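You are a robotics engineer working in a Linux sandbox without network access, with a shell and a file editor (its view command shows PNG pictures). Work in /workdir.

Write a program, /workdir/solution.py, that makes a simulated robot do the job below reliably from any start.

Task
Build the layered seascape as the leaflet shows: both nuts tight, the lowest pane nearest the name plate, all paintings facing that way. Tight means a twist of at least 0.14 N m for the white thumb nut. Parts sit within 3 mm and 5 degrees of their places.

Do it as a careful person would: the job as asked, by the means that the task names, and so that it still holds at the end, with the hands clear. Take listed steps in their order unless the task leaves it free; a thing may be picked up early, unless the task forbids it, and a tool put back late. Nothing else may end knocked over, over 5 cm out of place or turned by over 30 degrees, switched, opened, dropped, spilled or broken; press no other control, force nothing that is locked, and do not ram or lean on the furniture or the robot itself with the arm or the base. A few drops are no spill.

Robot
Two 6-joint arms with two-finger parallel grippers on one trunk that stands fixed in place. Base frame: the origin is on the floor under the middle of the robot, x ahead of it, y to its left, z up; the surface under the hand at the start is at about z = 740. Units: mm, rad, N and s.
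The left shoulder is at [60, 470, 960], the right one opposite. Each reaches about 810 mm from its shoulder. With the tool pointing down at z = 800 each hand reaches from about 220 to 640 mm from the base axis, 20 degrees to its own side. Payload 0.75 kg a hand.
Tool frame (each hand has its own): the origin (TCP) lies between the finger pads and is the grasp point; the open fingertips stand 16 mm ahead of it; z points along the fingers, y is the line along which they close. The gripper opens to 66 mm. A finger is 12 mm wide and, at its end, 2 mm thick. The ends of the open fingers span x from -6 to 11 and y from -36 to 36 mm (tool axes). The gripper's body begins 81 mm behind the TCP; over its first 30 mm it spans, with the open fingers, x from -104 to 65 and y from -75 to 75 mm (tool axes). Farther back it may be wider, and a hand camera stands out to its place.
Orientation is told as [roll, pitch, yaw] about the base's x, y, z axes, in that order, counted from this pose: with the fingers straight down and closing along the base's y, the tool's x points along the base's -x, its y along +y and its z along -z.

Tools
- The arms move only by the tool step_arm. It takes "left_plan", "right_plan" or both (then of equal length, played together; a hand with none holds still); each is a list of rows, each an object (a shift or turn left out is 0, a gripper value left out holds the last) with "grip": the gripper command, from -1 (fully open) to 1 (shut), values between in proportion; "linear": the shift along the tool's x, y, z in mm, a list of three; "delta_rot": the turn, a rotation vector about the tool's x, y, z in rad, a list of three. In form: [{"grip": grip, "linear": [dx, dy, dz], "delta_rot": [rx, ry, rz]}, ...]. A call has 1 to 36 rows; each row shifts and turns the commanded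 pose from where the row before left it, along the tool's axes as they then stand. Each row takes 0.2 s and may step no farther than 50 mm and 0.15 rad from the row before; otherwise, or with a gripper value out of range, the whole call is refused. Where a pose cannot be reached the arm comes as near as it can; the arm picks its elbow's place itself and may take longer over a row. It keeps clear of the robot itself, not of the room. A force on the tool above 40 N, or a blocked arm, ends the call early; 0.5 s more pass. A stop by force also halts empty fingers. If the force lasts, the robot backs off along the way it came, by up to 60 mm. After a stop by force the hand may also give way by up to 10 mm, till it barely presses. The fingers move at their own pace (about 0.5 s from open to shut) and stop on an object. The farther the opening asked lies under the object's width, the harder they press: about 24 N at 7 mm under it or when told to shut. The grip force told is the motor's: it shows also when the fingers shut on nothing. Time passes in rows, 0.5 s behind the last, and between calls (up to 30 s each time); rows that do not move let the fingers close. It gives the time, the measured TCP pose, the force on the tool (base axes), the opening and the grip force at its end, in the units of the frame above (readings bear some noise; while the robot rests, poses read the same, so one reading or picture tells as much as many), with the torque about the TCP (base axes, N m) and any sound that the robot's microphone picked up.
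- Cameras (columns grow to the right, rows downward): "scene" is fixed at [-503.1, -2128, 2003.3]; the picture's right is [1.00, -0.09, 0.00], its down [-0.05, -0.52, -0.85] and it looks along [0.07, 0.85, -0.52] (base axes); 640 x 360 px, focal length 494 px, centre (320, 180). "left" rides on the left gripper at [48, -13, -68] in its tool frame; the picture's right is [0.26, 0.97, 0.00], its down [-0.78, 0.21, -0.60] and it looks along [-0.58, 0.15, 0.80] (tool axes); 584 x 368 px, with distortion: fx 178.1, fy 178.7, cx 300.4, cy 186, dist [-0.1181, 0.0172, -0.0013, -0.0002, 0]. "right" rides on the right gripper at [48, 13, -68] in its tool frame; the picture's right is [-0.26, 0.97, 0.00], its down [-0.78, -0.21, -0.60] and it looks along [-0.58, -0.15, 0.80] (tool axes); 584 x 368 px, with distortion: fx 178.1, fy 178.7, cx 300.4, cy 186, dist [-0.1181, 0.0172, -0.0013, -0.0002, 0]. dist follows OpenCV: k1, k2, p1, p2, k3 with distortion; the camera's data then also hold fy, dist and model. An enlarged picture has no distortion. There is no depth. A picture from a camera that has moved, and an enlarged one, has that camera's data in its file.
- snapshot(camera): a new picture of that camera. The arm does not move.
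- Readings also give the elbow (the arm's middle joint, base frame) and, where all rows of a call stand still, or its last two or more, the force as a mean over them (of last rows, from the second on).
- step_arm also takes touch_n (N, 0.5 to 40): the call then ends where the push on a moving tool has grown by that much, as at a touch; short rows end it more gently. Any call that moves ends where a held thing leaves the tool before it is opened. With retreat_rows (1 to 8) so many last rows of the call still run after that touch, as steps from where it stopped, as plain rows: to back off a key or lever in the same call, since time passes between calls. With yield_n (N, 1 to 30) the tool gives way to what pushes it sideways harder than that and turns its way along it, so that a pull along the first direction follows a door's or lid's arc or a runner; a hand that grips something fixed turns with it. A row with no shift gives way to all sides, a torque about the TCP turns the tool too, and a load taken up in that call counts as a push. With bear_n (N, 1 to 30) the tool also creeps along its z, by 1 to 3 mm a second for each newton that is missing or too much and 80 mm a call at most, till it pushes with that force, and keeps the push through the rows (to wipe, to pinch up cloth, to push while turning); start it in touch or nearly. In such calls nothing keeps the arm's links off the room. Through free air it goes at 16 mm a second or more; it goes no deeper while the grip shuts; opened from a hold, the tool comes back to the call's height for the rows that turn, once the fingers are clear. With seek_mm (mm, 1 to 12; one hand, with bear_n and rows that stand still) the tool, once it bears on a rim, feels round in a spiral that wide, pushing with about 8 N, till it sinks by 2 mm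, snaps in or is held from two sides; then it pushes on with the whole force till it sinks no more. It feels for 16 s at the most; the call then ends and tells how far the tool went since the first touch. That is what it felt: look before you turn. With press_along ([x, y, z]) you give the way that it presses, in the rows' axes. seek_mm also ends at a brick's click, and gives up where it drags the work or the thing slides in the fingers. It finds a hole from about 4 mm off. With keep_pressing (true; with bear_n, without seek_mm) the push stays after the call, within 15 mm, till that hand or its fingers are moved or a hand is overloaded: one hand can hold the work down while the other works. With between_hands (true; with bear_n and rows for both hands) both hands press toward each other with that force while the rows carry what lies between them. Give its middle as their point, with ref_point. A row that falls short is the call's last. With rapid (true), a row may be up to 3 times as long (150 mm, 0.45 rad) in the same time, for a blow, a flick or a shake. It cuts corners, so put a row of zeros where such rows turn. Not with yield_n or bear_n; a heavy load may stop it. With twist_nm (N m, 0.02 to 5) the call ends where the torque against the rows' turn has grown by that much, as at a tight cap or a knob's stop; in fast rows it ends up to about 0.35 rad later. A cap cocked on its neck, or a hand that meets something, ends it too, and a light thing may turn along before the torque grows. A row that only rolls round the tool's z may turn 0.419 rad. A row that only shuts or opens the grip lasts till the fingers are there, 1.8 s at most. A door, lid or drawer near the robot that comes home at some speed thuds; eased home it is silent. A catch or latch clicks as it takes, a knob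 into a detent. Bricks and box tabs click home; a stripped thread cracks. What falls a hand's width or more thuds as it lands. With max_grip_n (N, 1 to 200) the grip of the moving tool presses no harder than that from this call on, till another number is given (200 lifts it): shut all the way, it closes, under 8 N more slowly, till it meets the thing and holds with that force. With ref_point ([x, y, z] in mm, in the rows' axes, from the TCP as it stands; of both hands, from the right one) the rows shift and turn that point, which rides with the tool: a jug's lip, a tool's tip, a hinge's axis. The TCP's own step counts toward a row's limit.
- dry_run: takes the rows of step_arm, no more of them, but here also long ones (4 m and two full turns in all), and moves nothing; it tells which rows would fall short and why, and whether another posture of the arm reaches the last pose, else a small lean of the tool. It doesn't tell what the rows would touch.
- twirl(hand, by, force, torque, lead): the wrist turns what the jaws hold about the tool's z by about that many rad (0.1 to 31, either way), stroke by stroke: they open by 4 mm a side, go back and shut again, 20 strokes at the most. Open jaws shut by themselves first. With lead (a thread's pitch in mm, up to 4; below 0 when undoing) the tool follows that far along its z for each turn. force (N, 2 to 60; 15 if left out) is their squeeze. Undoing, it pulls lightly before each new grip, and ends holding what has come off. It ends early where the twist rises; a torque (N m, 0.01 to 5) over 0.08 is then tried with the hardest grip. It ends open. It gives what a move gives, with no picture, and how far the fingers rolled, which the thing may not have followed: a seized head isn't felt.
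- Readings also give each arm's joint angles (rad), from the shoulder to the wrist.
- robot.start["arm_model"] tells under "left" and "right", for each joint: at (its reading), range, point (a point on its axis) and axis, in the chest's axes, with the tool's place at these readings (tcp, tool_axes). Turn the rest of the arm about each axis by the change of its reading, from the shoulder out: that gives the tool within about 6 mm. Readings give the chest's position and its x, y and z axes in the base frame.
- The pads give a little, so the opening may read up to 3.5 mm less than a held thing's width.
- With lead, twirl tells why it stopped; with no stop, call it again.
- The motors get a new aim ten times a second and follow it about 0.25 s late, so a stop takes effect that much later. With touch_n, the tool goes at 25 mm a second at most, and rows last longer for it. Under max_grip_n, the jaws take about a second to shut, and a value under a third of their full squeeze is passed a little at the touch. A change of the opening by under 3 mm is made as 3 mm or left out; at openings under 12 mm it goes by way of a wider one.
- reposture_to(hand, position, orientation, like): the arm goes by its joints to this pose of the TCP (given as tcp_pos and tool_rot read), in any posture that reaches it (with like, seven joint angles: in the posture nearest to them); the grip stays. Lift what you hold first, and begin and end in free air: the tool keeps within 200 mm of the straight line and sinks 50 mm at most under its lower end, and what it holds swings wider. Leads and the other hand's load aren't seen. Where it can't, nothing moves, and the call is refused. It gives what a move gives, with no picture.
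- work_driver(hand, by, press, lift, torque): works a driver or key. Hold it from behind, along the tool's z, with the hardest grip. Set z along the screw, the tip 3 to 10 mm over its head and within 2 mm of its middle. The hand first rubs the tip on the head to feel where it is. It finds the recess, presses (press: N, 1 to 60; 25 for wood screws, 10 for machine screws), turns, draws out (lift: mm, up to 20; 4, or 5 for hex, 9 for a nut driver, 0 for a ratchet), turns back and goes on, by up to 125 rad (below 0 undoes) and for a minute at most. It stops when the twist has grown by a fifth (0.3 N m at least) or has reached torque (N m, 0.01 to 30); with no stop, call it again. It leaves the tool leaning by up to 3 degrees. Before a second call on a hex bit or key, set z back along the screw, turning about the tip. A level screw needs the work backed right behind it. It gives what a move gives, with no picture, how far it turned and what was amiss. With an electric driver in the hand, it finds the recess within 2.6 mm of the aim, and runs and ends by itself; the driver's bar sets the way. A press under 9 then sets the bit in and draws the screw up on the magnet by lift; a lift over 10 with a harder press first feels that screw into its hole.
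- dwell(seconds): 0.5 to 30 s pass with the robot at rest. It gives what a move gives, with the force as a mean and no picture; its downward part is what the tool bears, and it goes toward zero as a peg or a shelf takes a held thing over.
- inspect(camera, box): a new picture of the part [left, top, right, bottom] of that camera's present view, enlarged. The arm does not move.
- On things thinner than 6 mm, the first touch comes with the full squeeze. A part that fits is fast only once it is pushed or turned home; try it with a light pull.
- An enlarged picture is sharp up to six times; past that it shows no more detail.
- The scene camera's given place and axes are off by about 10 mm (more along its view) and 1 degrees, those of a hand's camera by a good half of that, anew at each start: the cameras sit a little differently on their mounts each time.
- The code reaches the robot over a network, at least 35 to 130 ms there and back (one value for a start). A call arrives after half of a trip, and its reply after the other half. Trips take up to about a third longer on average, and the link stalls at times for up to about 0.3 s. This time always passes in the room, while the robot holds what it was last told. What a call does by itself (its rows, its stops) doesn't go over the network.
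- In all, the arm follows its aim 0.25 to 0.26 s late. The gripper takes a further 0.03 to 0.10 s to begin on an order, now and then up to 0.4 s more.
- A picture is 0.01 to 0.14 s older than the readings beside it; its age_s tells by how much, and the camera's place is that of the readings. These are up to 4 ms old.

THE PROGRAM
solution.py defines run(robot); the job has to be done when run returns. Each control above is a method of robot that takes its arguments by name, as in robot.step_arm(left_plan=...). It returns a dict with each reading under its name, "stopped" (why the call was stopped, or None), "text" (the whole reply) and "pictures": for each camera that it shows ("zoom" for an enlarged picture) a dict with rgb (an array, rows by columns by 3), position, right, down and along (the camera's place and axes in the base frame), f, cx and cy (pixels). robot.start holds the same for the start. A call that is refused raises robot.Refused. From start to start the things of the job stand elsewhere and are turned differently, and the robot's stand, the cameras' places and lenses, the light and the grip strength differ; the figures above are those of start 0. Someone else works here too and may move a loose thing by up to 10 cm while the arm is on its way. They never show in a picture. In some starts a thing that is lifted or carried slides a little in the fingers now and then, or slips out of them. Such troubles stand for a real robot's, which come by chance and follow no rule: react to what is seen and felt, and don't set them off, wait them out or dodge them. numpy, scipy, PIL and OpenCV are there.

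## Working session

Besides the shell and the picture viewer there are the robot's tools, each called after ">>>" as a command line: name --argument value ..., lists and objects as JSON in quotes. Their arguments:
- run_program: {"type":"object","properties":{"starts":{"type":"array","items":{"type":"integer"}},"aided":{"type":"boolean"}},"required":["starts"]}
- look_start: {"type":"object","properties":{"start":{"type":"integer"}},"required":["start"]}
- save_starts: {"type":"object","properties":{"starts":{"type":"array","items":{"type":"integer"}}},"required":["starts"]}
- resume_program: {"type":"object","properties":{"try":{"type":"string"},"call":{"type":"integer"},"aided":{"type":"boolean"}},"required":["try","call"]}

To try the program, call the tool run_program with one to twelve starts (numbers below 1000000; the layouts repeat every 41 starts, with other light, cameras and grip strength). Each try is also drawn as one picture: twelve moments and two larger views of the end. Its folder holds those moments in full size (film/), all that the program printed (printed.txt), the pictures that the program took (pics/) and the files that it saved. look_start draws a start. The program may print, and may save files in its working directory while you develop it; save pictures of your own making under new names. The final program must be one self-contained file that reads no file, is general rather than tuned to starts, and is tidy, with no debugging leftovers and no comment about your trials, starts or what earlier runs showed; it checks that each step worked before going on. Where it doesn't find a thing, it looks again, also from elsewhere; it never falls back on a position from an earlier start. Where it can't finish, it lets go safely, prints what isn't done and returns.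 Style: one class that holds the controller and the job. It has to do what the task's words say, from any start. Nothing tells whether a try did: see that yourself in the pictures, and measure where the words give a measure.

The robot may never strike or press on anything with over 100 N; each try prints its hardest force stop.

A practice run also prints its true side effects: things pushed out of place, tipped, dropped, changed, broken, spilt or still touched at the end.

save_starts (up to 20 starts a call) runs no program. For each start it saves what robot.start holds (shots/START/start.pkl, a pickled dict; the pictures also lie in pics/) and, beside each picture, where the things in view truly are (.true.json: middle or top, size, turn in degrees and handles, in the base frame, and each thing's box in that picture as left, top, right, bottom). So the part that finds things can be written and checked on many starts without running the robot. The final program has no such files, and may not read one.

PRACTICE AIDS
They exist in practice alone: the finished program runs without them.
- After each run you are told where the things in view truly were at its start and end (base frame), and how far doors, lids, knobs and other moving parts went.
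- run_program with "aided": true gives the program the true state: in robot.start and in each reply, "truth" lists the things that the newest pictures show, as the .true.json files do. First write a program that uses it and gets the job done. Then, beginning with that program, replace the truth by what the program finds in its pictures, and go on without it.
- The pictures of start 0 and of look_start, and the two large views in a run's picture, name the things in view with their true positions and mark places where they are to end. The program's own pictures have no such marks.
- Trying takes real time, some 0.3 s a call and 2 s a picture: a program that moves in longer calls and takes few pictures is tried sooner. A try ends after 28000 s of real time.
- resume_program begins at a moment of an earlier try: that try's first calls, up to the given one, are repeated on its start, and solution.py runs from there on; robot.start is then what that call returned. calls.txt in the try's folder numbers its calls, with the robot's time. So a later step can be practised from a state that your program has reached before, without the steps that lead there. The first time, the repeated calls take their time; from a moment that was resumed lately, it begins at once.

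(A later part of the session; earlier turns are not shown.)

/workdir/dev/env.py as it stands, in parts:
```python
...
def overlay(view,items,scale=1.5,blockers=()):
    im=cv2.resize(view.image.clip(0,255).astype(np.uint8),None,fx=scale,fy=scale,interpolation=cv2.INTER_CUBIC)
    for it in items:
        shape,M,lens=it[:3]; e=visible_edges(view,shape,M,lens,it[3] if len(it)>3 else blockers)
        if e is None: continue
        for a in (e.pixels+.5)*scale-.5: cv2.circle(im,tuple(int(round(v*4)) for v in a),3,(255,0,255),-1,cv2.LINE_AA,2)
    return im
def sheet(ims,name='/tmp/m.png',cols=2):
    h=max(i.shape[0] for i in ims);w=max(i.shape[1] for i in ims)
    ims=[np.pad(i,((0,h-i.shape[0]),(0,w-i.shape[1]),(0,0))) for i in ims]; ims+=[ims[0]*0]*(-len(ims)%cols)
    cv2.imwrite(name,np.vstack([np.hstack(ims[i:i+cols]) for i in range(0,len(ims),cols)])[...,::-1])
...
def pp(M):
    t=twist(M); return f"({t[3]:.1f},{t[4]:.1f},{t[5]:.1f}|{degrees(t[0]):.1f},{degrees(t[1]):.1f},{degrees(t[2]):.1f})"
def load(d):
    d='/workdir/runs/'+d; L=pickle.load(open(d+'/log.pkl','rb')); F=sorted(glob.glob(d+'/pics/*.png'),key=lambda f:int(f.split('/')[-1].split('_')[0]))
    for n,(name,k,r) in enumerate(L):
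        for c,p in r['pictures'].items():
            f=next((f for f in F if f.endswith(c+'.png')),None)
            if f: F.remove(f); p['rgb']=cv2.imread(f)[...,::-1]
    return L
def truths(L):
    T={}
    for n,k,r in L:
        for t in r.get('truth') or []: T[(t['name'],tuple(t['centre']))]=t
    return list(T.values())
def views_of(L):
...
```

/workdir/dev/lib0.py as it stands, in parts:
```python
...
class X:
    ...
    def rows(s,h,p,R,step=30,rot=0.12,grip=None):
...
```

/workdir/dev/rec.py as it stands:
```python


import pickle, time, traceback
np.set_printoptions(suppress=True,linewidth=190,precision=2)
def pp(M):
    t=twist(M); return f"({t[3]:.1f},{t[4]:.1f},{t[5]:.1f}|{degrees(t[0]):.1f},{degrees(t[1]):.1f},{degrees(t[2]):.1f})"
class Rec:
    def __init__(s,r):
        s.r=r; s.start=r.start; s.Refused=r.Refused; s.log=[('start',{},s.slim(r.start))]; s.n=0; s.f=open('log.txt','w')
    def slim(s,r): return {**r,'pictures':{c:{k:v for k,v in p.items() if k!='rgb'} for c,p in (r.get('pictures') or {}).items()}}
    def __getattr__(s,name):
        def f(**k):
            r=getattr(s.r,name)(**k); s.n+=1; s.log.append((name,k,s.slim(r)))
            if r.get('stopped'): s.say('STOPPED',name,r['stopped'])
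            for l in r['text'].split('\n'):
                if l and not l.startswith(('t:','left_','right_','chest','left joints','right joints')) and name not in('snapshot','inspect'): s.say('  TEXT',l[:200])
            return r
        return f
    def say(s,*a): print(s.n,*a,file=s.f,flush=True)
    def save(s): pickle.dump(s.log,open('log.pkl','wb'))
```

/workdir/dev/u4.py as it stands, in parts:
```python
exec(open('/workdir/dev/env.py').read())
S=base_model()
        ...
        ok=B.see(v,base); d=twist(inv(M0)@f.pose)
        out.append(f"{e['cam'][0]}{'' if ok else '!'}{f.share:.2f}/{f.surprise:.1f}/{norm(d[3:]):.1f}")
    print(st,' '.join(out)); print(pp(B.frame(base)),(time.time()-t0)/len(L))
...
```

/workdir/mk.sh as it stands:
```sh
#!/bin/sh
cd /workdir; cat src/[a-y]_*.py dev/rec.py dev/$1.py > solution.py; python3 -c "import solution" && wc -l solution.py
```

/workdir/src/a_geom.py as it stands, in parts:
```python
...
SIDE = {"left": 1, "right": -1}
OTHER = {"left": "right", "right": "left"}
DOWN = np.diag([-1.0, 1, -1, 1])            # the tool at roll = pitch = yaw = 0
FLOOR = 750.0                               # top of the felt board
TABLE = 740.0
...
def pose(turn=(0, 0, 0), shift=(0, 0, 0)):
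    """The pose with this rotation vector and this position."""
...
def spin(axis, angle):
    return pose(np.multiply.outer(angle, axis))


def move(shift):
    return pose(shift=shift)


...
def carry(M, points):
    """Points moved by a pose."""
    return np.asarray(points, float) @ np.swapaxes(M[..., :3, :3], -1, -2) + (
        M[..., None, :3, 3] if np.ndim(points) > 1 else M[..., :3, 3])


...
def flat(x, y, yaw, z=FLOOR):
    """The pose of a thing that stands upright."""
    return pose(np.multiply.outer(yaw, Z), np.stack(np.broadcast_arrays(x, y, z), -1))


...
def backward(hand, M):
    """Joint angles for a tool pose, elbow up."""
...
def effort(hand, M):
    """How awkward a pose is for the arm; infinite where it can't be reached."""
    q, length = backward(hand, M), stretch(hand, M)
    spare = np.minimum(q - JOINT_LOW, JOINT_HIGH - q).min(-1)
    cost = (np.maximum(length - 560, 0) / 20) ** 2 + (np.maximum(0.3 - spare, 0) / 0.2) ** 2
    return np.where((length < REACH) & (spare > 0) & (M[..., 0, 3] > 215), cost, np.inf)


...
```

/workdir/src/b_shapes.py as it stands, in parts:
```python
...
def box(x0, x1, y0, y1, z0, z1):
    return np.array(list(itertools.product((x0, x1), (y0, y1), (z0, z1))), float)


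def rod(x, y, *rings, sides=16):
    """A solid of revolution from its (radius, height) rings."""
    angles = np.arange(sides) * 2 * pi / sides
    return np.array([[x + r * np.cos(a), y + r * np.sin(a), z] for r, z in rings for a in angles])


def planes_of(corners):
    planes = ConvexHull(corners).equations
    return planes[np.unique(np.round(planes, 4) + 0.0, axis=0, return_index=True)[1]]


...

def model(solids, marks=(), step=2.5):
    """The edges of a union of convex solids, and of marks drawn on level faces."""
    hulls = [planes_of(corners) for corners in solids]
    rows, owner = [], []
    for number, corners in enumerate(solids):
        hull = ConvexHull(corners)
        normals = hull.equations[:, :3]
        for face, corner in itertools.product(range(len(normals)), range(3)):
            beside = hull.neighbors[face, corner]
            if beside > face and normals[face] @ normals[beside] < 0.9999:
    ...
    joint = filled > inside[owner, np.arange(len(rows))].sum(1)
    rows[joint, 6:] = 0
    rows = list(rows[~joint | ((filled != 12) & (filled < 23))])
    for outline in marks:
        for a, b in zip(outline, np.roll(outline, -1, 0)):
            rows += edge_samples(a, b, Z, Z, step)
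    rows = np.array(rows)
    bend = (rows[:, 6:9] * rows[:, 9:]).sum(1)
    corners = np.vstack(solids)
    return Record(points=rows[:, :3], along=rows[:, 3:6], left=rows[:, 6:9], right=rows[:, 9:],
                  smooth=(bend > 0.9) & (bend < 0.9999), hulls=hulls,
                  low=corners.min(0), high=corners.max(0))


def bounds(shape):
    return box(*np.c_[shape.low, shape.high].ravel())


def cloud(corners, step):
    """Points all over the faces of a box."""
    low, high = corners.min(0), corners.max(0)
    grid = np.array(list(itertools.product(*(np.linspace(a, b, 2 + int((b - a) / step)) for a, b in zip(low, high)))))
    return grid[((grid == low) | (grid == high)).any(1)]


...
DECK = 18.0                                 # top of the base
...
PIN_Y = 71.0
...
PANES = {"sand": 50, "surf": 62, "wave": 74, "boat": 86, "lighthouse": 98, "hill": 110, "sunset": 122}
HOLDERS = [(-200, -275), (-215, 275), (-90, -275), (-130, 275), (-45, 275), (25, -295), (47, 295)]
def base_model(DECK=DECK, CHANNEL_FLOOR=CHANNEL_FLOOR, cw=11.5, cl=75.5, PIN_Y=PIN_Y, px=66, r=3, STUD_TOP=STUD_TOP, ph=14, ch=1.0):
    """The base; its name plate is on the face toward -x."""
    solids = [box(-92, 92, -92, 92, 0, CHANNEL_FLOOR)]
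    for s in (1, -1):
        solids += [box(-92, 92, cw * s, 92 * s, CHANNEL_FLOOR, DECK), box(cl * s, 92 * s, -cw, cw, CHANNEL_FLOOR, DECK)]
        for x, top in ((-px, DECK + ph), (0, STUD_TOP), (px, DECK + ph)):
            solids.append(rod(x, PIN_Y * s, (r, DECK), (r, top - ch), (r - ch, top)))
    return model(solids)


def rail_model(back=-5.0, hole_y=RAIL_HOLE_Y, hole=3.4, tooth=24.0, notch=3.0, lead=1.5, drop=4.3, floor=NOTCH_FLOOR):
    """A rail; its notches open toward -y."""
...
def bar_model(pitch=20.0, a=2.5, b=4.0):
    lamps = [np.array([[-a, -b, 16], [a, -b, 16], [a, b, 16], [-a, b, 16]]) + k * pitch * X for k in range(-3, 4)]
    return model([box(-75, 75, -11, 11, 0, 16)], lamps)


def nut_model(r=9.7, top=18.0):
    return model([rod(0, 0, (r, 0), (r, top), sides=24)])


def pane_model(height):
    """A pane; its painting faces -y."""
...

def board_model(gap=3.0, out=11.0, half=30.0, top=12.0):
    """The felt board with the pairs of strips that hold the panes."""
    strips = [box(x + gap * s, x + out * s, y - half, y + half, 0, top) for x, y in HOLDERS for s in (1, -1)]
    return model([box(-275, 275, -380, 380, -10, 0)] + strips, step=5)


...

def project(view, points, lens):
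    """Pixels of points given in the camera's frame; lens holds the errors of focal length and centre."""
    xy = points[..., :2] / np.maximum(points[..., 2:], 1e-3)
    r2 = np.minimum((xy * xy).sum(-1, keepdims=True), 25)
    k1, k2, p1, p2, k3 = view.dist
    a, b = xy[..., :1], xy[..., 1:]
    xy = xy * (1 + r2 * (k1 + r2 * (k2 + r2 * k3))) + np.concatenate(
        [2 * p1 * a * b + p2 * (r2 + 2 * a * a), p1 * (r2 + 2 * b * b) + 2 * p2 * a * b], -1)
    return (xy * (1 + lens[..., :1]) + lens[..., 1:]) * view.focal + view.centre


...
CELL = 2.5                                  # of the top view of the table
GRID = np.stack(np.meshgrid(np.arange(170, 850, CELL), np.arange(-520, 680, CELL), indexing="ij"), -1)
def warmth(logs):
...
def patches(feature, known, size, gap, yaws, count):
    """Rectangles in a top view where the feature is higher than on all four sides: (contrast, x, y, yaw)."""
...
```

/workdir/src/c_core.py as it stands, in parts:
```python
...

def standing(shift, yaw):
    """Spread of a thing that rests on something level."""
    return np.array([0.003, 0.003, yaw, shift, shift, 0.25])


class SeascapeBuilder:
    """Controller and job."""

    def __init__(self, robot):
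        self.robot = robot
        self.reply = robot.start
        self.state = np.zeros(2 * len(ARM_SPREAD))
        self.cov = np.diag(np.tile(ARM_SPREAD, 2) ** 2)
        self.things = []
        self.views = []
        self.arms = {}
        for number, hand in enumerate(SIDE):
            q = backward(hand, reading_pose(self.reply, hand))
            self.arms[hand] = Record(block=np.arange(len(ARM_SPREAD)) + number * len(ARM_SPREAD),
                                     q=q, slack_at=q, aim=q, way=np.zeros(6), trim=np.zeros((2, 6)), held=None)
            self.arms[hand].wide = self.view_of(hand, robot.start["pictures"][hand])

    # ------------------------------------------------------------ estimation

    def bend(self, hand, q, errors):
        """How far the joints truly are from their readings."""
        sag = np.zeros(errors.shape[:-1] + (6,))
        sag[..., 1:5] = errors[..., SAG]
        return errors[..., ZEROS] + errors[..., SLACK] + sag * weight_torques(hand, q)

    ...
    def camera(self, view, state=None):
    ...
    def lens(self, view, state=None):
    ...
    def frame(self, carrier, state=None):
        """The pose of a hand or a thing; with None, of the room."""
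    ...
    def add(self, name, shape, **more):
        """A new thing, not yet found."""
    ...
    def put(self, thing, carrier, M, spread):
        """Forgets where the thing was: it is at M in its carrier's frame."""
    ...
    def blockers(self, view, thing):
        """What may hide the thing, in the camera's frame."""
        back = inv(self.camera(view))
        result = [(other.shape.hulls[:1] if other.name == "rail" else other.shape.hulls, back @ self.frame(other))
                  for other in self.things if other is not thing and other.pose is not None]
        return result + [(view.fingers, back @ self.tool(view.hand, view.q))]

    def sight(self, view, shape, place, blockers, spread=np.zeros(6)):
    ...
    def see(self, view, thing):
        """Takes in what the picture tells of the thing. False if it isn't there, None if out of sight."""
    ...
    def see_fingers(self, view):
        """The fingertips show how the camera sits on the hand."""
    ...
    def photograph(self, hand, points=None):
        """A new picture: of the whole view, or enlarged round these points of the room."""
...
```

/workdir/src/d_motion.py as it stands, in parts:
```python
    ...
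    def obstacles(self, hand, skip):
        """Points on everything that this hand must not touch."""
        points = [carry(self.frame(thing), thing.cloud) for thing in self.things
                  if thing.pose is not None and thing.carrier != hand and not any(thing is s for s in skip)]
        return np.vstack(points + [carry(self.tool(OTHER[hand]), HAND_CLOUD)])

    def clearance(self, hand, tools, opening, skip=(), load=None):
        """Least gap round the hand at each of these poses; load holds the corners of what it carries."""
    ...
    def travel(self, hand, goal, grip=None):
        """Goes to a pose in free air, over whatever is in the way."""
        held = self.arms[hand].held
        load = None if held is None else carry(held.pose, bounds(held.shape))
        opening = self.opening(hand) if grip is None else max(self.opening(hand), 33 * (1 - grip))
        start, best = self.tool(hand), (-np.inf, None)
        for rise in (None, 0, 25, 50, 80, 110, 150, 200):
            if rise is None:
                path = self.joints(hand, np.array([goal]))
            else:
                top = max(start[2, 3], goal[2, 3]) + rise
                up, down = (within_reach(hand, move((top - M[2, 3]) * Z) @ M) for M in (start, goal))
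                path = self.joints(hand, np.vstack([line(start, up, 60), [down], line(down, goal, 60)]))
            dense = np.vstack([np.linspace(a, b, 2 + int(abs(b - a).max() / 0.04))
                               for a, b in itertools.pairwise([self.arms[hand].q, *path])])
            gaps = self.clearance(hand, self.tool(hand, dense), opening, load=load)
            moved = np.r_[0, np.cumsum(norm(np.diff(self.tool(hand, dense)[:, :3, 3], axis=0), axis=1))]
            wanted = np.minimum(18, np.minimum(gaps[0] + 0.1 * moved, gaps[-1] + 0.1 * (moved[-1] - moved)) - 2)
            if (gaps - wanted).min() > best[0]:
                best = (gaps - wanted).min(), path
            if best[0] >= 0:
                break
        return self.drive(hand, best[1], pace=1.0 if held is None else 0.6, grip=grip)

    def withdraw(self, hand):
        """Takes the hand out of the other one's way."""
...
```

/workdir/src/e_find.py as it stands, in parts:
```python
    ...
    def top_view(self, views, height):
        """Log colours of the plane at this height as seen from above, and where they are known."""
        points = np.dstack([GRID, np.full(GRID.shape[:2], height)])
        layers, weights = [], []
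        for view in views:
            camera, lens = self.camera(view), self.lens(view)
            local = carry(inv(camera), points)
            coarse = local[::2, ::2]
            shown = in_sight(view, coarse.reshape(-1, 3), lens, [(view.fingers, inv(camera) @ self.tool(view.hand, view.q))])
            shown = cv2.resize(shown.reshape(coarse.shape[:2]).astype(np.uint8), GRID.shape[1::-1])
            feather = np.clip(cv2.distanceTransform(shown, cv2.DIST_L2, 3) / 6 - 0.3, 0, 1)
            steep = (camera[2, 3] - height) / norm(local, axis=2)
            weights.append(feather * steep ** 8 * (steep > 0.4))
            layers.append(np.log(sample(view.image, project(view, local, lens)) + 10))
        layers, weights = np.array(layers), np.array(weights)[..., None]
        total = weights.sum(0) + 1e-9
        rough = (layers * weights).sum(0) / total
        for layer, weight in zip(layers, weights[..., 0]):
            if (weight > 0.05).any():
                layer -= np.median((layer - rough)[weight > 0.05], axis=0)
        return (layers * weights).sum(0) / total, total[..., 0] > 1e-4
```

View /tmp/m.png

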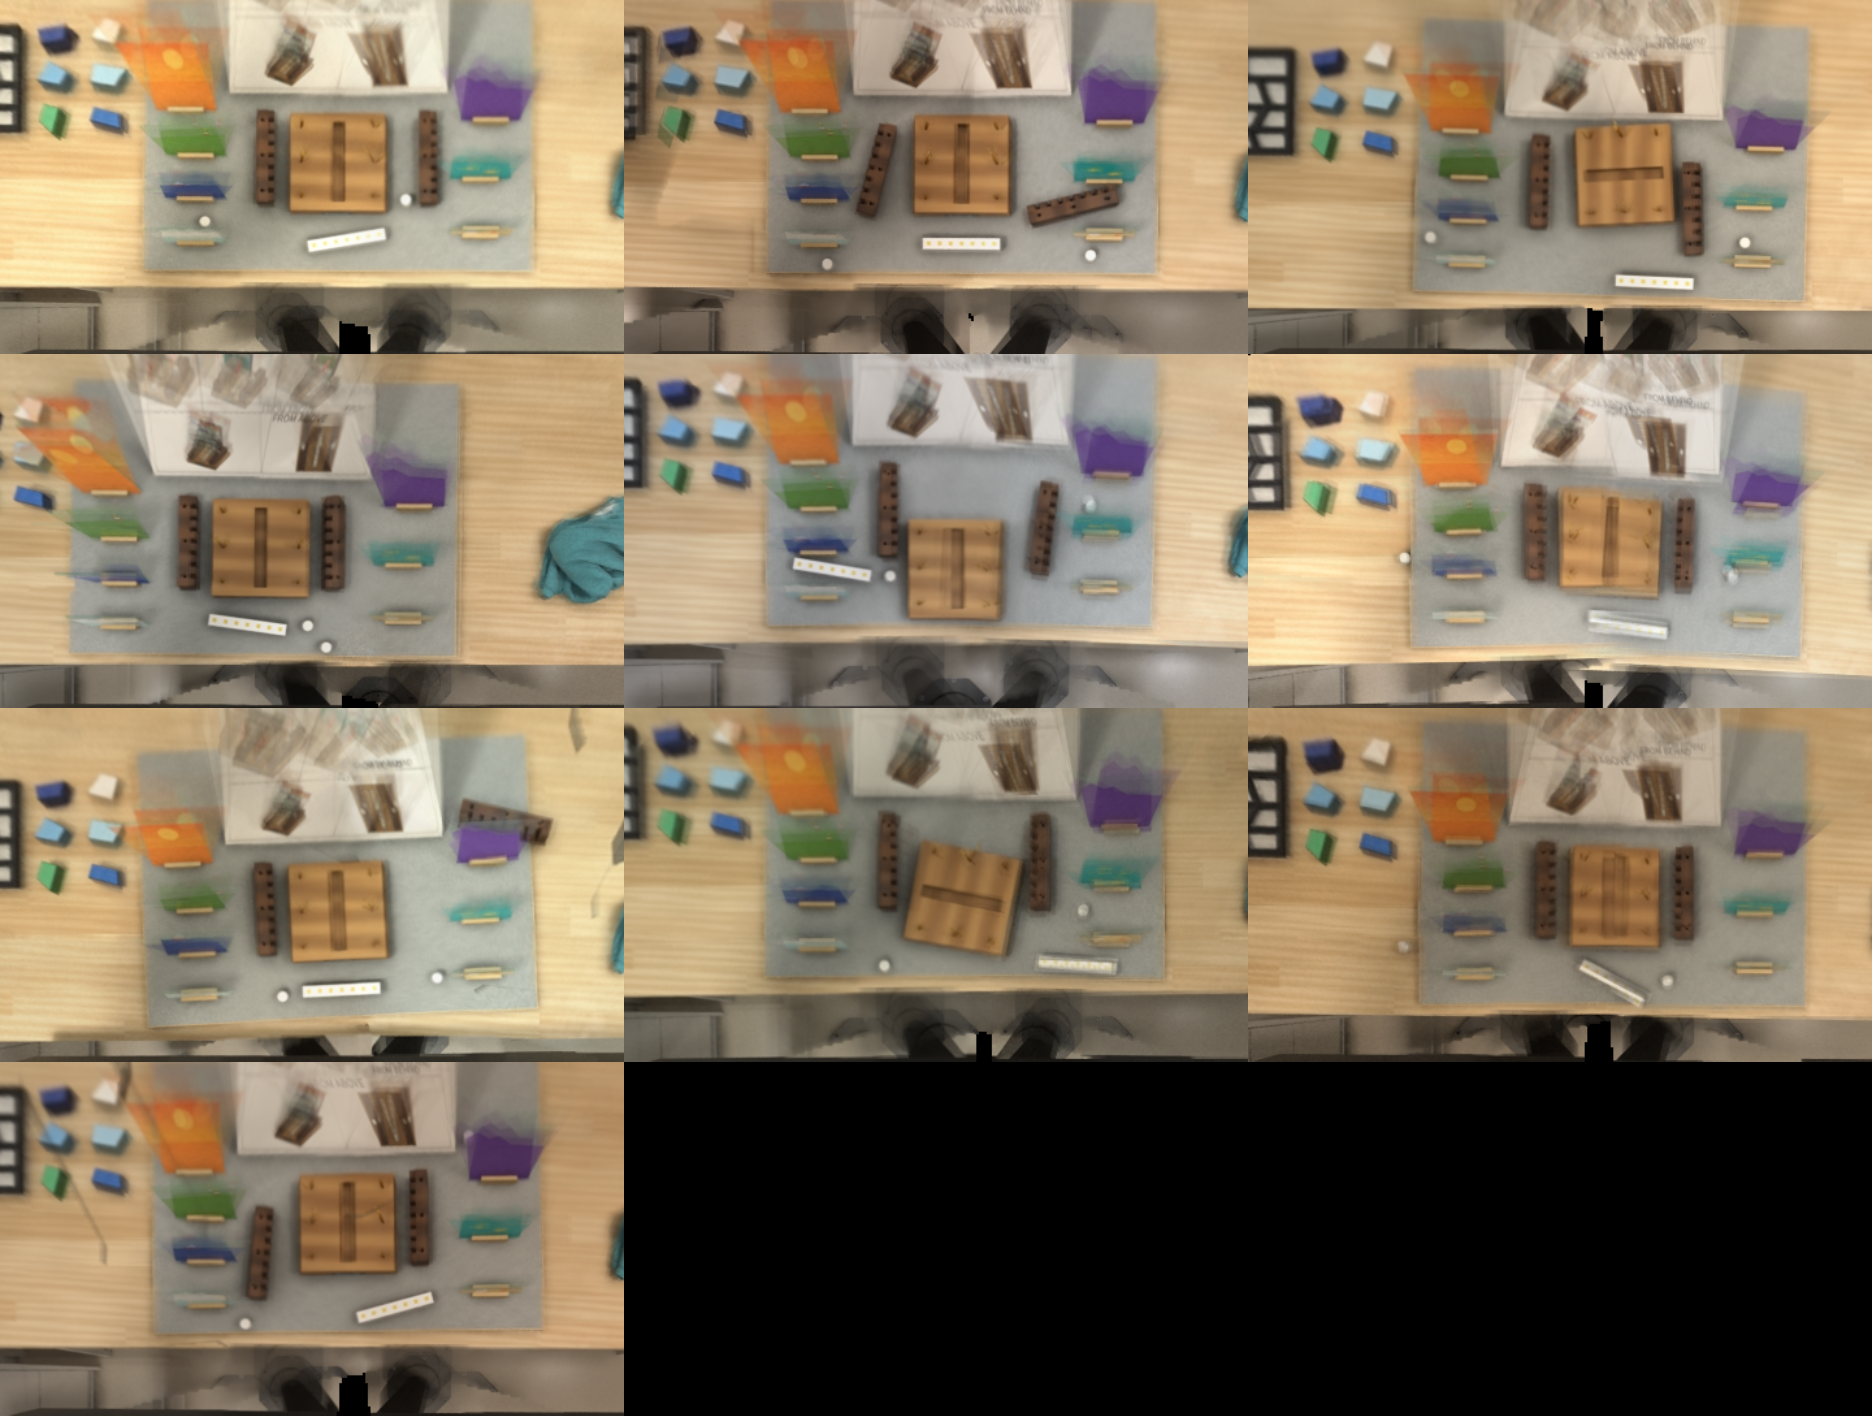

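```bash
cd /workdir/src && python3 - <<'E'
s=open('b_shapes.py').read()
s=s.replace('''def model(solids, marks=(), step=2.5):
    """The edges of a union of convex solids, and of marks drawn on level faces."""''','''def model(solids, marks=(), step=2.5, coarse=None):
    """The edges of a union of convex solids, and of marks drawn on level faces.

    The coarse boxes stand for the shape where it hides or hinders something.
    """''')
s=s.replace('''    corners = np.vstack(solids)
    return Record(points=rows[:, :3], along=rows[:, 3:6], left=rows[:, 6:9], right=rows[:, 9:],
                  smooth=(bend > 0.9) & (bend < 0.9999), hulls=hulls,
                  low=corners.min(0), high=corners.max(0))
''','''    coarse = coarse or [np.vstack(solids)]
    return Record(points=rows[:, :3], along=rows[:, 3:6], left=rows[:, 6:9], right=rows[:, 9:],
                  smooth=(bend > 0.9) & (bend < 0.9999), hulls=hulls, corners=coarse[0],
                  outer=[planes_of(c) for c in coarse], cloud=np.vstack([cloud(c, 12) for c in coarse]))
''')
a=s.index('def bounds(shape)'); b=s.index('def cloud(')
s=s[:a]+s[b:]
s=s.replace('''            solids.append(rod(x, PIN_Y * s, (r, DECK), (r, top - ch), (r - ch, top)))
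    return model(solids)''','''            solids.append(rod(x, PIN_Y * s, (r, DECK), (r, top - ch), (r - ch, top)))
    return model(solids, coarse=[box(-92, 92, -92, 92, 0, DECK)] + [s for s in solids if len(s) > 8])''')
s=s.replace('''    return model([box(-275, 275, -380, 380, -10, 0)] + strips, step=5)
''','''    return model([box(-275, 275, -380, 380, -10, 0)] + strips, step=5, coarse=strips)


def leaflet_model():
    """The leaflet on its stand; z runs up the sheet."""
    return model([box(0, 12, -210, 210, 0, 300)], step=10)


LEAFLET_ON_BOARD = pose(radians(28) * Y, 76 * X)
''')
s+='''

def find_board(warm, known):
    """Where the felt's rim and the holders best fit a top view of warmth."""
    side = np.arange(-270.0, 100, 5)
    rims = [(np.c_[side, 0 * side + 380 * s], [0, s]) for s in (1, -1)]
    rims.append((np.c_[np.full(150, -275.0), np.linspace(-375, 375, 150)], [-1, 0]))
    rims += [(np.c_[np.full(12, x - 11.0), np.linspace(y - 25, y + 25, 12)], [1, 0]) for x, y in HOLDERS]
    warmer, colder = (np.vstack([points + 6 * s * np.array(way) for points, way in rims]) for s in (1, -1))
    warm = np.where(known, np.clip(warm, -0.1, 0.6), 0.25).astype(np.float32)
    best = (-np.inf,)
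    for yaw in radians(np.arange(-30, 30.1, 1.5)):
        kernel = np.zeros((401, 401), np.float32)
        for points, sign in ((warmer, 1), (colder, -1)):
            np.add.at(kernel, tuple(np.round(points @ spin(Z, yaw)[:2, :2].T / CELL + 200).astype(int).T), sign)
        score = cv2.filter2D(warm, -1, cv2.GaussianBlur(kernel, (0, 0), 1), borderType=cv2.BORDER_REPLICATE)
        best = max(best, (score.max(), *GRID[np.unravel_index(score.argmax(), score.shape)], yaw))
    return flat(*best[1:])
'''
open('b_shapes.py','w').write(s)
s=open('c_core.py').read()
s=s.replace('''        result = [(other.shape.hulls[:1] if other.name == "rail" else other.shape.hulls, back @ self.frame(other))
                  for other in self.things if other is not thing and other.pose is not None]
''','''        result = [(other.shape.outer, back @ self.frame(other))
                  for other in self.things if other is not thing and other.pose is not None]
''')
open('c_core.py','w').write(s)
s=open('d_motion.py').read()
s=s.replace('thing.cloud','thing.shape.cloud').replace('bounds(held.shape)','held.shape.corners')
s+='''
    def lookout(self, target, distance, toward=-Z, hands=SIDE):
        """A hand and a pose from which its camera sees this point clear of the fingers, looking about that way."""
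        leans = radians([[x, y, 0] for x in range(-48, 49, 12) for y in range(-48, 49, 12) if np.hypot(x, y) < 55])
        turns = (pose(leans)[:, None] @ spin(Z, np.arange(12) * pi / 6) @ DOWN).reshape(-1, 4, 4)
        rays = carry(turns, CLEAR_RAY)
        options = []
        for hand in hands:
            arm = self.arms[hand]
            tools = move(target - distance * rays - carry(turns, arm.wide.mount[:3, 3])) @ turns
            cost = (effort(hand, tools) + 0.4 * norm(backward(hand, tools) - arm.q, axis=1)
                    + 6 * norm(rays - toward / norm(toward), axis=1))
            for k in np.argsort(cost)[:60]:
                if np.isfinite(cost[k]) and self.clearance(hand, tools[k:k + 1], 66)[0] > 20:
                    options.append((cost[k], hand, tools[k]))
                    break
        return min(options, key=lambda option: option[0])[1:] if options else None

    def view_from(self, target, distance, toward=-Z, hands=SIDE, points=None):
        """Takes a camera to where it sees this point, and gives its picture."""
        for hand in hands:
            if self.arms[hand].held is not None:
                hands = [h for h in hands if h != hand]
        found = self.lookout(target, distance, toward, hands)
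        if found is None:
            return None
        hand, tool = found
        self.make_room(hand, tool)
        self.travel(hand, tool, grip=-1)
        return self.photograph(hand, points)

    def make_room(self, hand, tool):
        other = self.tool(OTHER[hand])[:3, 3]
        if min(SIDE[hand] * (M[1, 3] - other[1]) for M in (tool, self.tool(hand))) < 330:
            self.withdraw(OTHER[hand])
'''
open('d_motion.py','w').write(s)
s=open('b_shapes.py').read()
s=s.replace('''def project(view''','''CLEAR_RAY = np.array([-0.17, 0, 0.985])     # the middle of what a hand camera sees beside the fingers


def project(view''')
open('b_shapes.py','w').write(s)
s=open('e_find.py').read()
s=s.replace('''[(view.fingers, inv(camera) @ self.tool(view.hand, view.q))])''','''self.blockers(view, None))''')
s=s.replace("coarse = local[::2, ::2]","coarse = local[1::3, 1::3]")
s+='''
    def match(self, thing, views, poses, spread):
        """Takes the thing to be at whichever of these poses the pictures bear out best, if any."""
        thing.pose, best = None, (0, None)
        for M in poses:
            fits = [self.sight(view, thing.shape, lambda _: M, self.blockers(view, thing), spread) for view in views]
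            fits = [fit for fit in fits if fit is not None and fit.size >= thing.least_size]
            support, size = sum(fit.share * fit.size for fit in fits), sum(fit.size for fit in fits)
            if support > (thing.least_share + 0.1) * size and support - 0.6 * size > best[0]:
                best = support - 0.6 * size, M
        if best[1] is None:
            return False
        self.put(thing, None, best[1], spread * [1, 1, 1, 1.5, 1.5, 1])
        return any([self.see(view, thing) for view in views])

    def survey(self):
        """Pictures of the whole table from high up, in postures that also tell the arms' errors."""
        views = []
        for hand, side in SIDE.items():
            self.withdraw(hand)
        for hand, side in SIDE.items():
            for x, y, z, yaw, ahead, out in SURVEY:
                lean = radians([out * side, -ahead, 0])
                self.travel(hand, pose(lean, (x, y * side, z)) @ spin(Z, radians(yaw * side)) @ DOWN, grip=-1)
                views.append(self.photograph(hand))
            self.withdraw(hand)
        for view in views[::2]:
            self.see_fingers(view)
        return views

    def find_base(self, views):
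        spots = []
        for view in views:
            logs, known = self.top_view([view], FLOOR + DECK)
            spots += [(*spot, view) for spot in patches(np.clip(warmth(logs), 0, 1), known, (165, 165), 22,
                                                        radians(np.arange(0, 90, 15)), 1)]
        spots.sort(key=lambda spot: -spot[0])
        for _, x, y, yaw, view in spots:
            if self.match(self.base, [view], flat(x, y, yaw + np.array([0, pi / 2])), standing(8, 0.12)):
                if sum(bool(self.see(spot[-1], self.base)) for spot in spots if spot[-1] is not view) >= 2:
                    return True
        return False

    def find_board(self, views):
        logs, known = self.top_view(views, FLOOR + 4)
        self.put(self.board, None, find_board(warmth(logs), known), standing(4, 0.015))
        self.put(self.leaflet, self.board, LEAFLET_ON_BOARD, np.zeros(6))
        for pane, (x, y) in zip(self.panes, HOLDERS):
            self.put(pane, self.board, flat(x, y, -pi / 2, 0), IN_HOLDER)
        return sum(bool(self.see(view, self.board)) for view in views) >= 3
'''
open('e_find.py','w').write(s)
s=open('c_core.py').read()
s=s.replace('''class SeascapeBuilder:''','''IN_HOLDER = np.array([0.012, 0.003, 0.005, 3.0, 0.4, 0.3])

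# Where the left hand looks from: x, y, z, and in degrees its yaw and its lean ahead and outward.
SURVEY = ((310, 320, 1000, 0, 0, 0), (330, 200, 960, 70, 10, -20), (320, 120, 990, 20, 12, 0),
          (400, 130, 1000, -90, 0, 0), (440, 110, 980, -30, 25, -15), (600, 280, 1010, -90, 18, 0),
          (480, 330, 1010, -20, 5, 0))


class SeascapeBuilder:''')
s=s.replace('''robot.start["pictures"][hand])
''','''robot.start["pictures"][hand])
        self.base = self.add("base", base_model(), least_size=25, least_share=0.6)
        self.board = self.add("board", board_model(), least_size=25, least_share=0.45)
        self.leaflet = self.add("leaflet", leaflet_model())
        self.bar = self.add("bar", bar_model(), least_size=12, least_share=0.55)
        self.rails = [self.add("rail", rail_model(), least_size=15, least_share=0.45) for _ in range(2)]
        self.nuts = [self.add("nut", nut_model(), least_size=4, least_share=0.55) for _ in range(2)]
        self.panes = [self.add(name, pane_model(height), least_size=10, least_share=0.4) for name, height in PANES.items()]
''')
open('c_core.py','w').write(s)
E
cat > ../dev/u5.py <<'E'
exec(open('/workdir/dev/env.py').read())
ims=[]
for st in sys.argv[1:]:
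    L=load(f'012_start{st}'); B,V=views_of(L); T=truths(L); t0=time.time()
    for v in V[2::2]: B.see_fingers(v)
    print(st,B.find_base(V),pp(B.frame(B.base)),B.find_board(V),pp(B.frame(B.board)),[t['centre']+[t['yaw']+90] for t in T if 'board' in t['name']],round(time.time()-t0))
    print([ (f'{f.share:.2f}' if f else '-') for v in V for f in [B.sight(v,B.board.shape,lambda s:B.frame(B.board,s),B.blockers(v,B.board))]])
    logs,known=B.top_view(V,FLOOR+12); ims.append((np.exp(logs)-10).clip(0,255).astype(np.uint8)[::-1,::-1])
    loc=carry(inv(B.frame(B.board)),np.dstack([GRID,GRID[...,:1]])); known&=(loc[...,0]>-300)&(abs(loc[...,1])<450)
    for name,f,size,gap,yaws in(('rail',brownness,(165,28),12,range(0,180,6)),('bar',whiteness,(145,18),8,range(0,180,6)),('nut',whiteness,(16,16),6,(0,45))):
        print('  ',name,[f'{c[0]:.2f} {c[1]:.0f} {c[2]:.0f} {degrees(c[3]):.0f}' for c in patches(f(logs),known,size,gap,radians(yaws),4 if name=='nut' else 3)],[t['centre'][:2] for t in T if name in t['name']])
v=V[5]; ims=ims[:4]+[overlay(v,[(t.shape,inv(B.camera(v))@B.frame(t),B.lens(v),B.blockers(v,t)) for t in B.things if t.pose is not None],1) for v in V[5:7]]
sheet(ims,cols=3)
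E
python3 ../dev/u5.py 20 31 5 24 0 12 18 29 37 38
```

```text
20 True (474.1,177.4,750.0|0.0,0.1,-0.5) True (545.5,177.1,749.5|-0.1,-0.1,-0.6) [[544.0, 179.0, 751.0, 0.0]] 8
['0.86', '0.74', '0.74', '0.75', '0.65', '0.81', '0.82', '0.82', '0.76', '0.84', '0.86', '0.84', '0.82', '0.82', '0.86', '0.85']
   rail ['0.60 490 312 0', '0.59 485 42 0', '0.16 528 82 66'] [[485.0, 319.0], [483.0, 41.0]]
   bar ['0.37 328 205 84', '0.33 325 82 156', '0.27 325 28 18'] [[328.0, 205.0]]
   nut ['0.57 282 50 45', '0.51 328 85 0', '0.34 432 288 45', '0.31 455 288 45'] [[285.0, 53.0], [326.0, 89.0]]
31 True (454.7,27.8,750.0|0.2,0.1,2.6) True (526.3,29.9,749.5|0.0,-0.2,2.7) [[520.0, 32.0, 751.0, 3.0]] 8
['0.80', '0.71', '0.77', '0.65', '0.62', '0.67', '0.64', '0.79', '0.69', '0.86', '0.75', '0.78', '0.76', '0.75', '0.81', '0.71']
   rail ['0.77 622 -292 84', '0.62 462 165 6', '0.34 628 -238 102'] [[453.0, 168.0], [622.0, -293.0]]
   bar ['0.40 305 20 90', '0.36 550 -318 24', '0.27 715 -322 0'] [[300.0, 22.0]]
   nut ['0.45 292 135 0', '0.37 330 -165 0', '0.32 305 30 45', '0.32 305 10 45'] [[323.0, -163.0], [288.0, 136.0]]
5 True (536.5,11.6,750.0|-0.1,0.1,0.7) True (608.6,14.8,749.5|-0.3,-0.2,0.7) [[605.0, 14.0, 751.0, 1.0]] 8
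['0.81', '0.68', '0.70', '0.78', '0.58', '0.74', '0.67', '0.77', '0.70', '0.86', '0.78', '0.80', '0.79', '0.79', '0.88', '0.76']
   rail ['0.70 482 180 174', '0.67 552 -122 0', '0.17 430 198 150'] [[478.0, 180.0], [548.0, -126.0]]
   bar ['0.37 378 -80 108', '0.29 610 185 66', '0.24 542 -218 72'] [[376.0, -80.0]]
   nut ['0.54 345 210 0', '0.37 502 -98 45', '0.36 715 -225 0', '0.32 482 -98 45'] [[706.0, -221.0], [343.0, 210.0]]
24 True (431.1,40.2,750.0|0.1,0.1,-0.2) True (606.0,31.2,749.6|-0.0,-0.2,0.0) [[605.0, 30.0, 751.0, 0.0]] 8
['0.83', '0.72', '0.70', '0.76', '0.70', '0.74', '0.74', '0.76', '0.75', '0.76', '0.78', '0.77', '0.77', '0.80', '0.86', '0.77']
   rail ['0.79 518 -132 174', '0.59 548 170 174', '0.43 492 135 114'] [[545.0, 169.0], [514.0, -133.0]]
   bar ['0.47 435 275 84', '0.22 425 220 90', '0.22 568 -212 126'] [[434.0, 278.0]]
   nut ['0.62 422 168 0', '0.39 568 -222 0', '0.35 440 310 45', '0.33 442 330 45'] [[564.0, -221.0], [421.0, 167.0]]
0 True (534.0,29.0,750.0|-0.0,0.1,-0.2) True (606.2,29.4,749.5|-0.1,-0.2,-0.2) [[605.0, 30.0, 751.0, 0.0]] 7
['0.60', '0.82', '0.79', '0.77', '0.71', '0.76', '0.81', '0.82', '0.82', '0.68', '0.71', '0.66', '0.68', '0.64', '0.70', '0.60']
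   rail ['0.75 548 -145 0', '0.57 548 165 0', '0.26 492 -142 162'] [[545.0, 169.0], [544.0, -144.0]]
   bar ['0.41 388 12 102', '0.26 562 -218 132', '0.21 462 -230 60'] [[388.0, 13.0]]
   nut ['0.56 425 285 0', '0.55 468 -100 0', '0.23 380 65 45', '0.23 382 45 45'] [[466.0, -101.0], [422.0, 285.0]]
12 True (529.5,29.0,750.0|-0.0,0.1,-0.3) True (600.7,30.7,749.5|-0.2,-0.1,-0.3) [[605.0, 30.0, 751.0, 0.0]] 7
['0.79', '0.78', '0.85', '0.78', '0.73', '0.80', '0.81', '0.84', '0.83', '0.86', '0.80', '0.81', '0.78', '0.78', '0.84', '0.88']
   rail ['0.66 520 192 168', '0.62 452 -185 96', '0.36 480 -232 132'] [[523.0, 194.0], [459.0, -184.0]]
   bar ['0.45 380 30 90', '0.32 575 275 54', '0.29 510 272 120'] [[385.0, 30.0]]
   nut ['0.58 340 290 0', '0.46 360 -220 0', '0.28 378 82 45', '0.28 425 -210 45'] [[364.0, -219.0], [345.0, 288.0]]
18 True (510.2,-45.8,750.0|0.1,0.0,92.4) True (557.3,-20.9,749.5|-0.2,-0.2,-1.6) [[551.0, -24.0, 751.0, -1.0]] 9
['0.81', '0.68', '0.79', '0.73', '0.69', '0.67', '0.69', '0.82', '0.77', '0.86', '0.80', '0.81', '0.76', '0.78', '0.85', '0.83']
   rail ['0.66 502 122 0', '0.52 450 -168 0', '0.21 395 -172 162'] [[495.0, 117.0], [443.0, -177.0]]
   bar ['0.40 308 -100 90', '0.29 515 -260 120', '0.25 532 185 30'] [[304.0, -105.0]]
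   nut ['0.55 382 -278 0', '0.40 395 330 0', '0.31 308 -70 45', '0.30 308 -92 45'] [[380.0, -279.0], [388.0, 326.0]]
29 True (484.6,-21.5,750.0|0.0,0.0,0.0) True (557.3,-20.1,749.5|-0.1,-0.3,0.1) [[555.0, -20.0, 751.0, 0.0]] 8
['0.85', '0.78', '0.86', '0.79', '0.75', '0.72', '0.75', '0.84', '0.76', '0.90', '0.77', '0.79', '0.77', '0.80', '0.87', '0.82']
   rail ['0.65 500 -158 0', '0.57 500 118 0', '0.14 612 342 60'] [[495.0, 119.0], [495.0, -159.0]]
   bar ['0.34 330 -58 84', '0.24 525 182 30', '0.21 552 302 48'] [[330.0, -57.0]]
   nut ['0.63 455 370 45', '0.48 440 -258 0', '0.28 330 -48 45', '0.27 330 -68 45'] [[437.0, -255.0], [456.0, 372.0]]
37 True (475.2,36.7,750.0|0.0,0.1,79.2) True (608.7,35.2,749.5|0.0,-0.4,0.1) [[604.0, 31.0, 751.0, 0.0]] 6
['0.78', '0.64', '0.66', '0.66', '0.56', '0.74', '0.76', '0.72', '0.71', '0.81', '0.79', '0.82', '0.81', '0.79', '0.87', '0.81']
   rail ['0.63 548 170 0', '0.61 550 -102 6', '0.39 508 -70 48'] [[545.0, 170.0], [543.0, -108.0]]
   bar ['0.35 355 -175 90', '0.26 582 235 36', '0.24 608 -25 54'] [[352.0, -178.0]]
   nut ['0.53 350 182 0', '0.48 460 -185 0', '0.31 355 -142 45', '0.30 355 -165 45'] [[455.0, -188.0], [349.0, 178.0]]
38 True (473.0,-30.9,750.0|0.1,0.0,0.3) True (546.2,-28.9,749.5|-0.0,-0.3,0.5) [[548.0, -30.0, 751.0, 0.0]] 6
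['0.85', '0.77', '0.81', '0.75', '0.75', '0.74', '0.75', '0.77', '0.74', '0.85', '0.76', '0.81', '0.82', '0.74', '0.88', '0.80']
   rail ['0.67 490 -165 0', '0.54 488 105 0', '0.15 530 70 120'] [[487.0, 109.0], [489.0, -170.0]]
   bar ['0.46 312 -28 60', '0.28 335 92 0', '0.25 330 -135 162'] [[317.0, -26.0]]
   nut ['0.58 378 378 0', '0.51 320 -140 0', '0.33 290 -72 0', '0.31 310 -35 0'] [[324.0, -139.0], [386.0, 379.0]]
```

View /tmp/m.png

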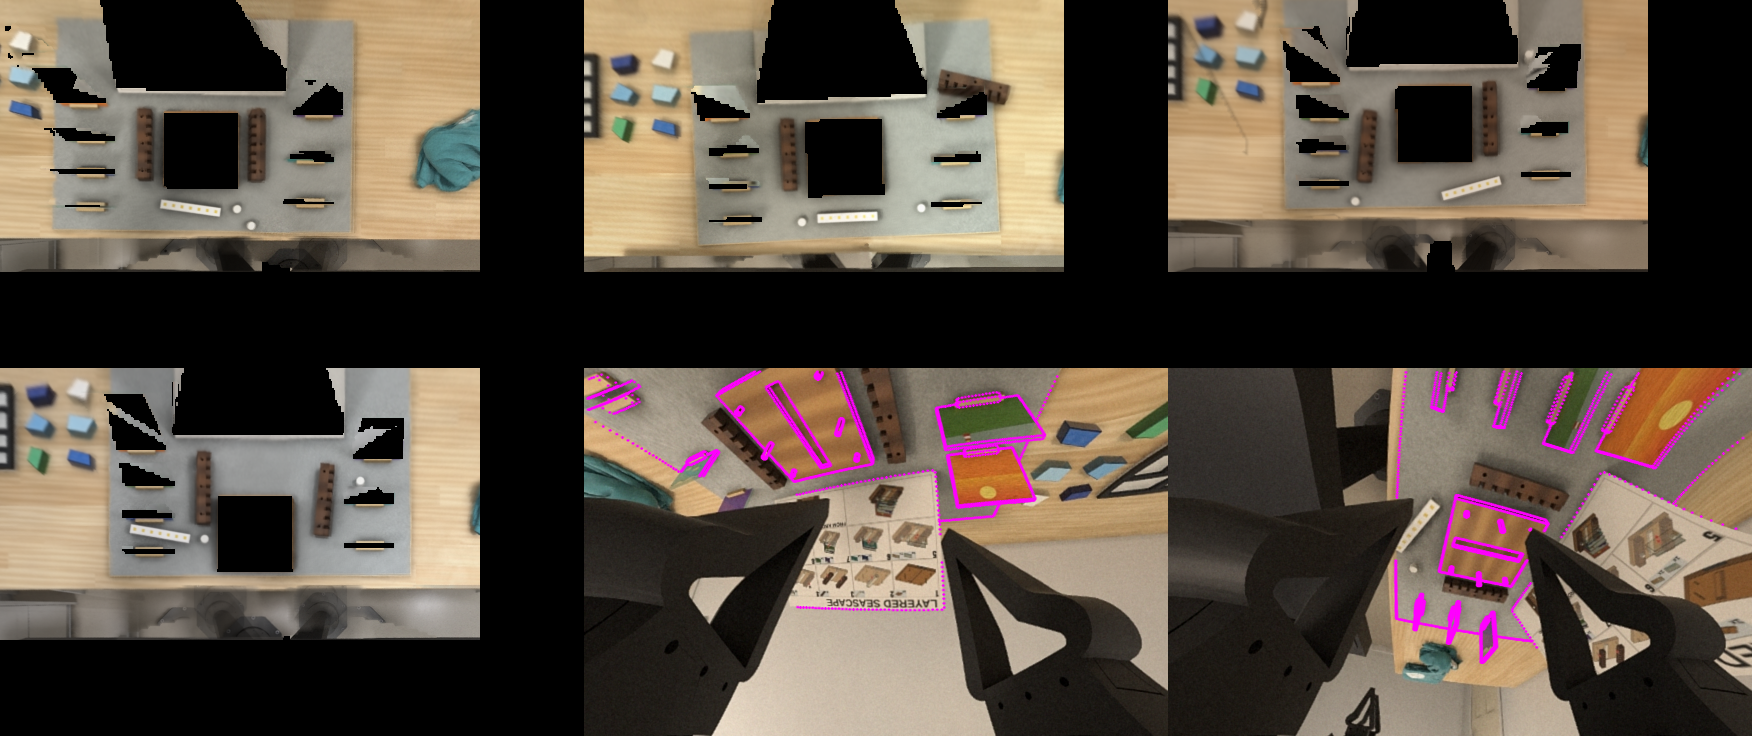

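```bash
cd /workdir/src && python3 - <<'E'
s=open('c_core.py').read()
a=s.index('def standing('); b=s.index('IN_HOLDER')
s=s[:a]+'''def resting(M, shift, yaw):
    """Spread of a thing that lies on something level."""
    up = M[2, :3] ** 2
    return np.r_[0.003 + yaw * up, 0.25 * up + shift * (1 - up)]


'''+s[b:]
s=s.replace('''self.add("bar", bar_model(), least_size=12, least_share=0.55)''','''self.add("bar", bar_model(), least_size=12, least_share=0.55, feature=whiteness)''')
s=s.replace('least_size=15, least_share=0.45)','least_size=15, least_share=0.45, feature=brownness)').replace('least_size=4, least_share=0.55)','least_size=4, least_share=0.55, feature=whiteness)')
open('c_core.py','w').write(s)
s=open('e_find.py').read()
s=s.replace('def match(self, thing, views, poses, spread):','def match(self, thing, views, poses, shift, yaw):')
s=s.replace('''            fits = [self.sight(view, thing.shape, lambda _: M, self.blockers(view, thing), spread) for view in views]
''','''            fits = [self.sight(view, thing.shape, lambda _: M, self.blockers(view, thing), resting(M, shift, yaw))
                    for view in views]
''')
s=s.replace('best[1], spread * [1, 1, 1, 1.5, 1.5, 1])','best[1], resting(best[1], 1.5 * shift, yaw))')
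s=s.replace('standing(8, 0.12)','8, 0.12')
s=s.replace('''        self.put(self.board, None, find_board(warmth(logs), known), standing(4, 0.015))
''','''        M = find_board(warmth(logs), known)
        self.put(self.board, None, M, resting(M, 4, 0.015))
''')
s+='''
    def ground(self, x, y):
        """Height of what a thing would lie on there."""
        for thing, half, height in ((self.base, (92, 92), FLOOR + DECK), (self.board, (275, 380), FLOOR)):
            if thing.pose is not None and (abs(carry(inv(self.frame(thing)), (x, y, FLOOR))[:2]) < half).all():
                return height
        return TABLE

    def spots(self, thing, views):
        """Where on the table the pictures show something like this thing."""
        logs, known = self.top_view(views, FLOOR + 12)
        local = carry(inv(self.frame(self.board)), np.dstack([GRID, 0 * GRID[..., 0]]))
        known &= (local[..., 0] > -305) & (abs(local[..., 1]) < 500)
        size = np.ptp(thing.shape.corners, axis=0)[:2] - 4
        yaws = radians([0, 45] if thing.name == "nut" else np.arange(0, 180, 6))
        return [spot[1:] for spot in patches(thing.feature(logs), known, size, 3 + size[1] / 3.5, yaws, 3)
                if spot[0] > 0.25]

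    def examine(self, thing, x, y, yaw):
        """Looks at a spot from near by; true if the thing lies there, in any way."""
        corners = thing.shape.corners
        middle, length = corners.mean(0), np.ptp(corners, axis=0).max()
        spot = np.array([x, y, self.ground(x, y)])
        around = carry(flat(x, y, yaw, spot[2]), corners + np.sign(corners - middle) * 12)
        view = self.view_from(spot + 10 * Z, 170 + length / 4, points=around)
        poses = []
        for roll in range(4):
            rest = spin(X, roll * pi / 2) @ move(-middle)
            rest = move(-carry(rest, corners)[:, 2].min() * Z) @ rest
            turns = (0, pi) if thing.name != "nut" else np.arange(12) * pi / 6 if roll == 1 else (0,)
            poses += [flat(x, y, yaw + turn, spot[2]) @ rest for turn in turns]
        return view is not None and self.match(thing, [view], poses, 5, 0.08)
'''
open('e_find.py','w').write(s)
E
cat > ../dev/x2.py <<'E'
def run(robot):
    r=Rec(robot); B=SeascapeBuilder(r); tags={}
    try:
        V=B.survey(); r.say(B.find_base(V),B.find_board(V))
        for t in [B.bar]+B.rails+B.nuts:
            for s in B.spots(t,V):
                ok=B.examine(t,*s); r.say(t.name,np.array(s),ok,ok and pp(B.frame(t)))
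                if ok: break
        def shoot(t,at,dist,way,half):
            M=B.frame(t); c=carry(M,at); v=B.view_from(c,dist,M[:3,:3]@np.array(way,float) if t.name!='nut' else np.array(way,float))
            if v is None: return
            B.see(v,B.base); B.see(v,B.board); tags[r.n]=None
            B.photograph(v.hand,c+box(-1,1,-1,1,-1,1)*half); tags[r.n]=B.things.index(t) if 0 else [i for i,x in enumerate(B.things) if x is t][0]
        R=B.rails[0]
        for at,way,half in (((0,0,13),(0,.7,-1),(60,17,13)),((40,-10,13),(0,0,-1),(25,12,10)),((-60,-10,13),(.5,.6,-1),(25,12,10)),((0,0,13),(-.7,.3,-1),(86,17,13))): shoot(R,at,135,way,half)
        for way in ((0,0,-1),(0,.6,-1),(.6,0,-1)): shoot(B.bar,(0,0,8),140,way,(75,11,8))
        for N in B.nuts:
            if N.pose is not None:
                for way in ((0.7,0,-1),(0,.7,-1),(0,-.7,-1)): shoot(N,(0,0,9),140,way,(14,14,14))
        for k,way in ((0,(0,1,-1)),(0,(0,-.5,-1)),(0,(.3,0,-1)),(1,(0,1,-1)),(1,(0,0,-1)),(2,(0,.7,-1)),(3,(0,.5,-1)),(4,(-.6,.3,-1)),(5,(0,.8,-1)),(6,(0,.8,-1))):
            P=B.panes[k]; h=PANES[P.name]; shoot(P,(0,0,h/2),150+h/2,way,(62,12,h/2))
        for way,at,half in (((0,0,-1),(0,0,18),(92,92,5)),((.8,0,-1),(-80,0,10),(15,50,10)),((0,.7,-1),(0,-71,30),(70,10,25))): shoot(B.base,at,150,way,half)
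        for h in SIDE:
            B.withdraw(h)
            B.photograph(h,carry(B.tool(h),box(-10,10,-40,40,-10,18))); tags[r.n]='f'
    except Exception: traceback.print_exc()
    finally: r.save(); pickle.dump((tags,[(t.name,None if t.pose is None else B.frame(t)) for t in B.things]),open('tags.pkl','wb'))
E
../mk.sh x2
```

```text
1021 solution.py
```

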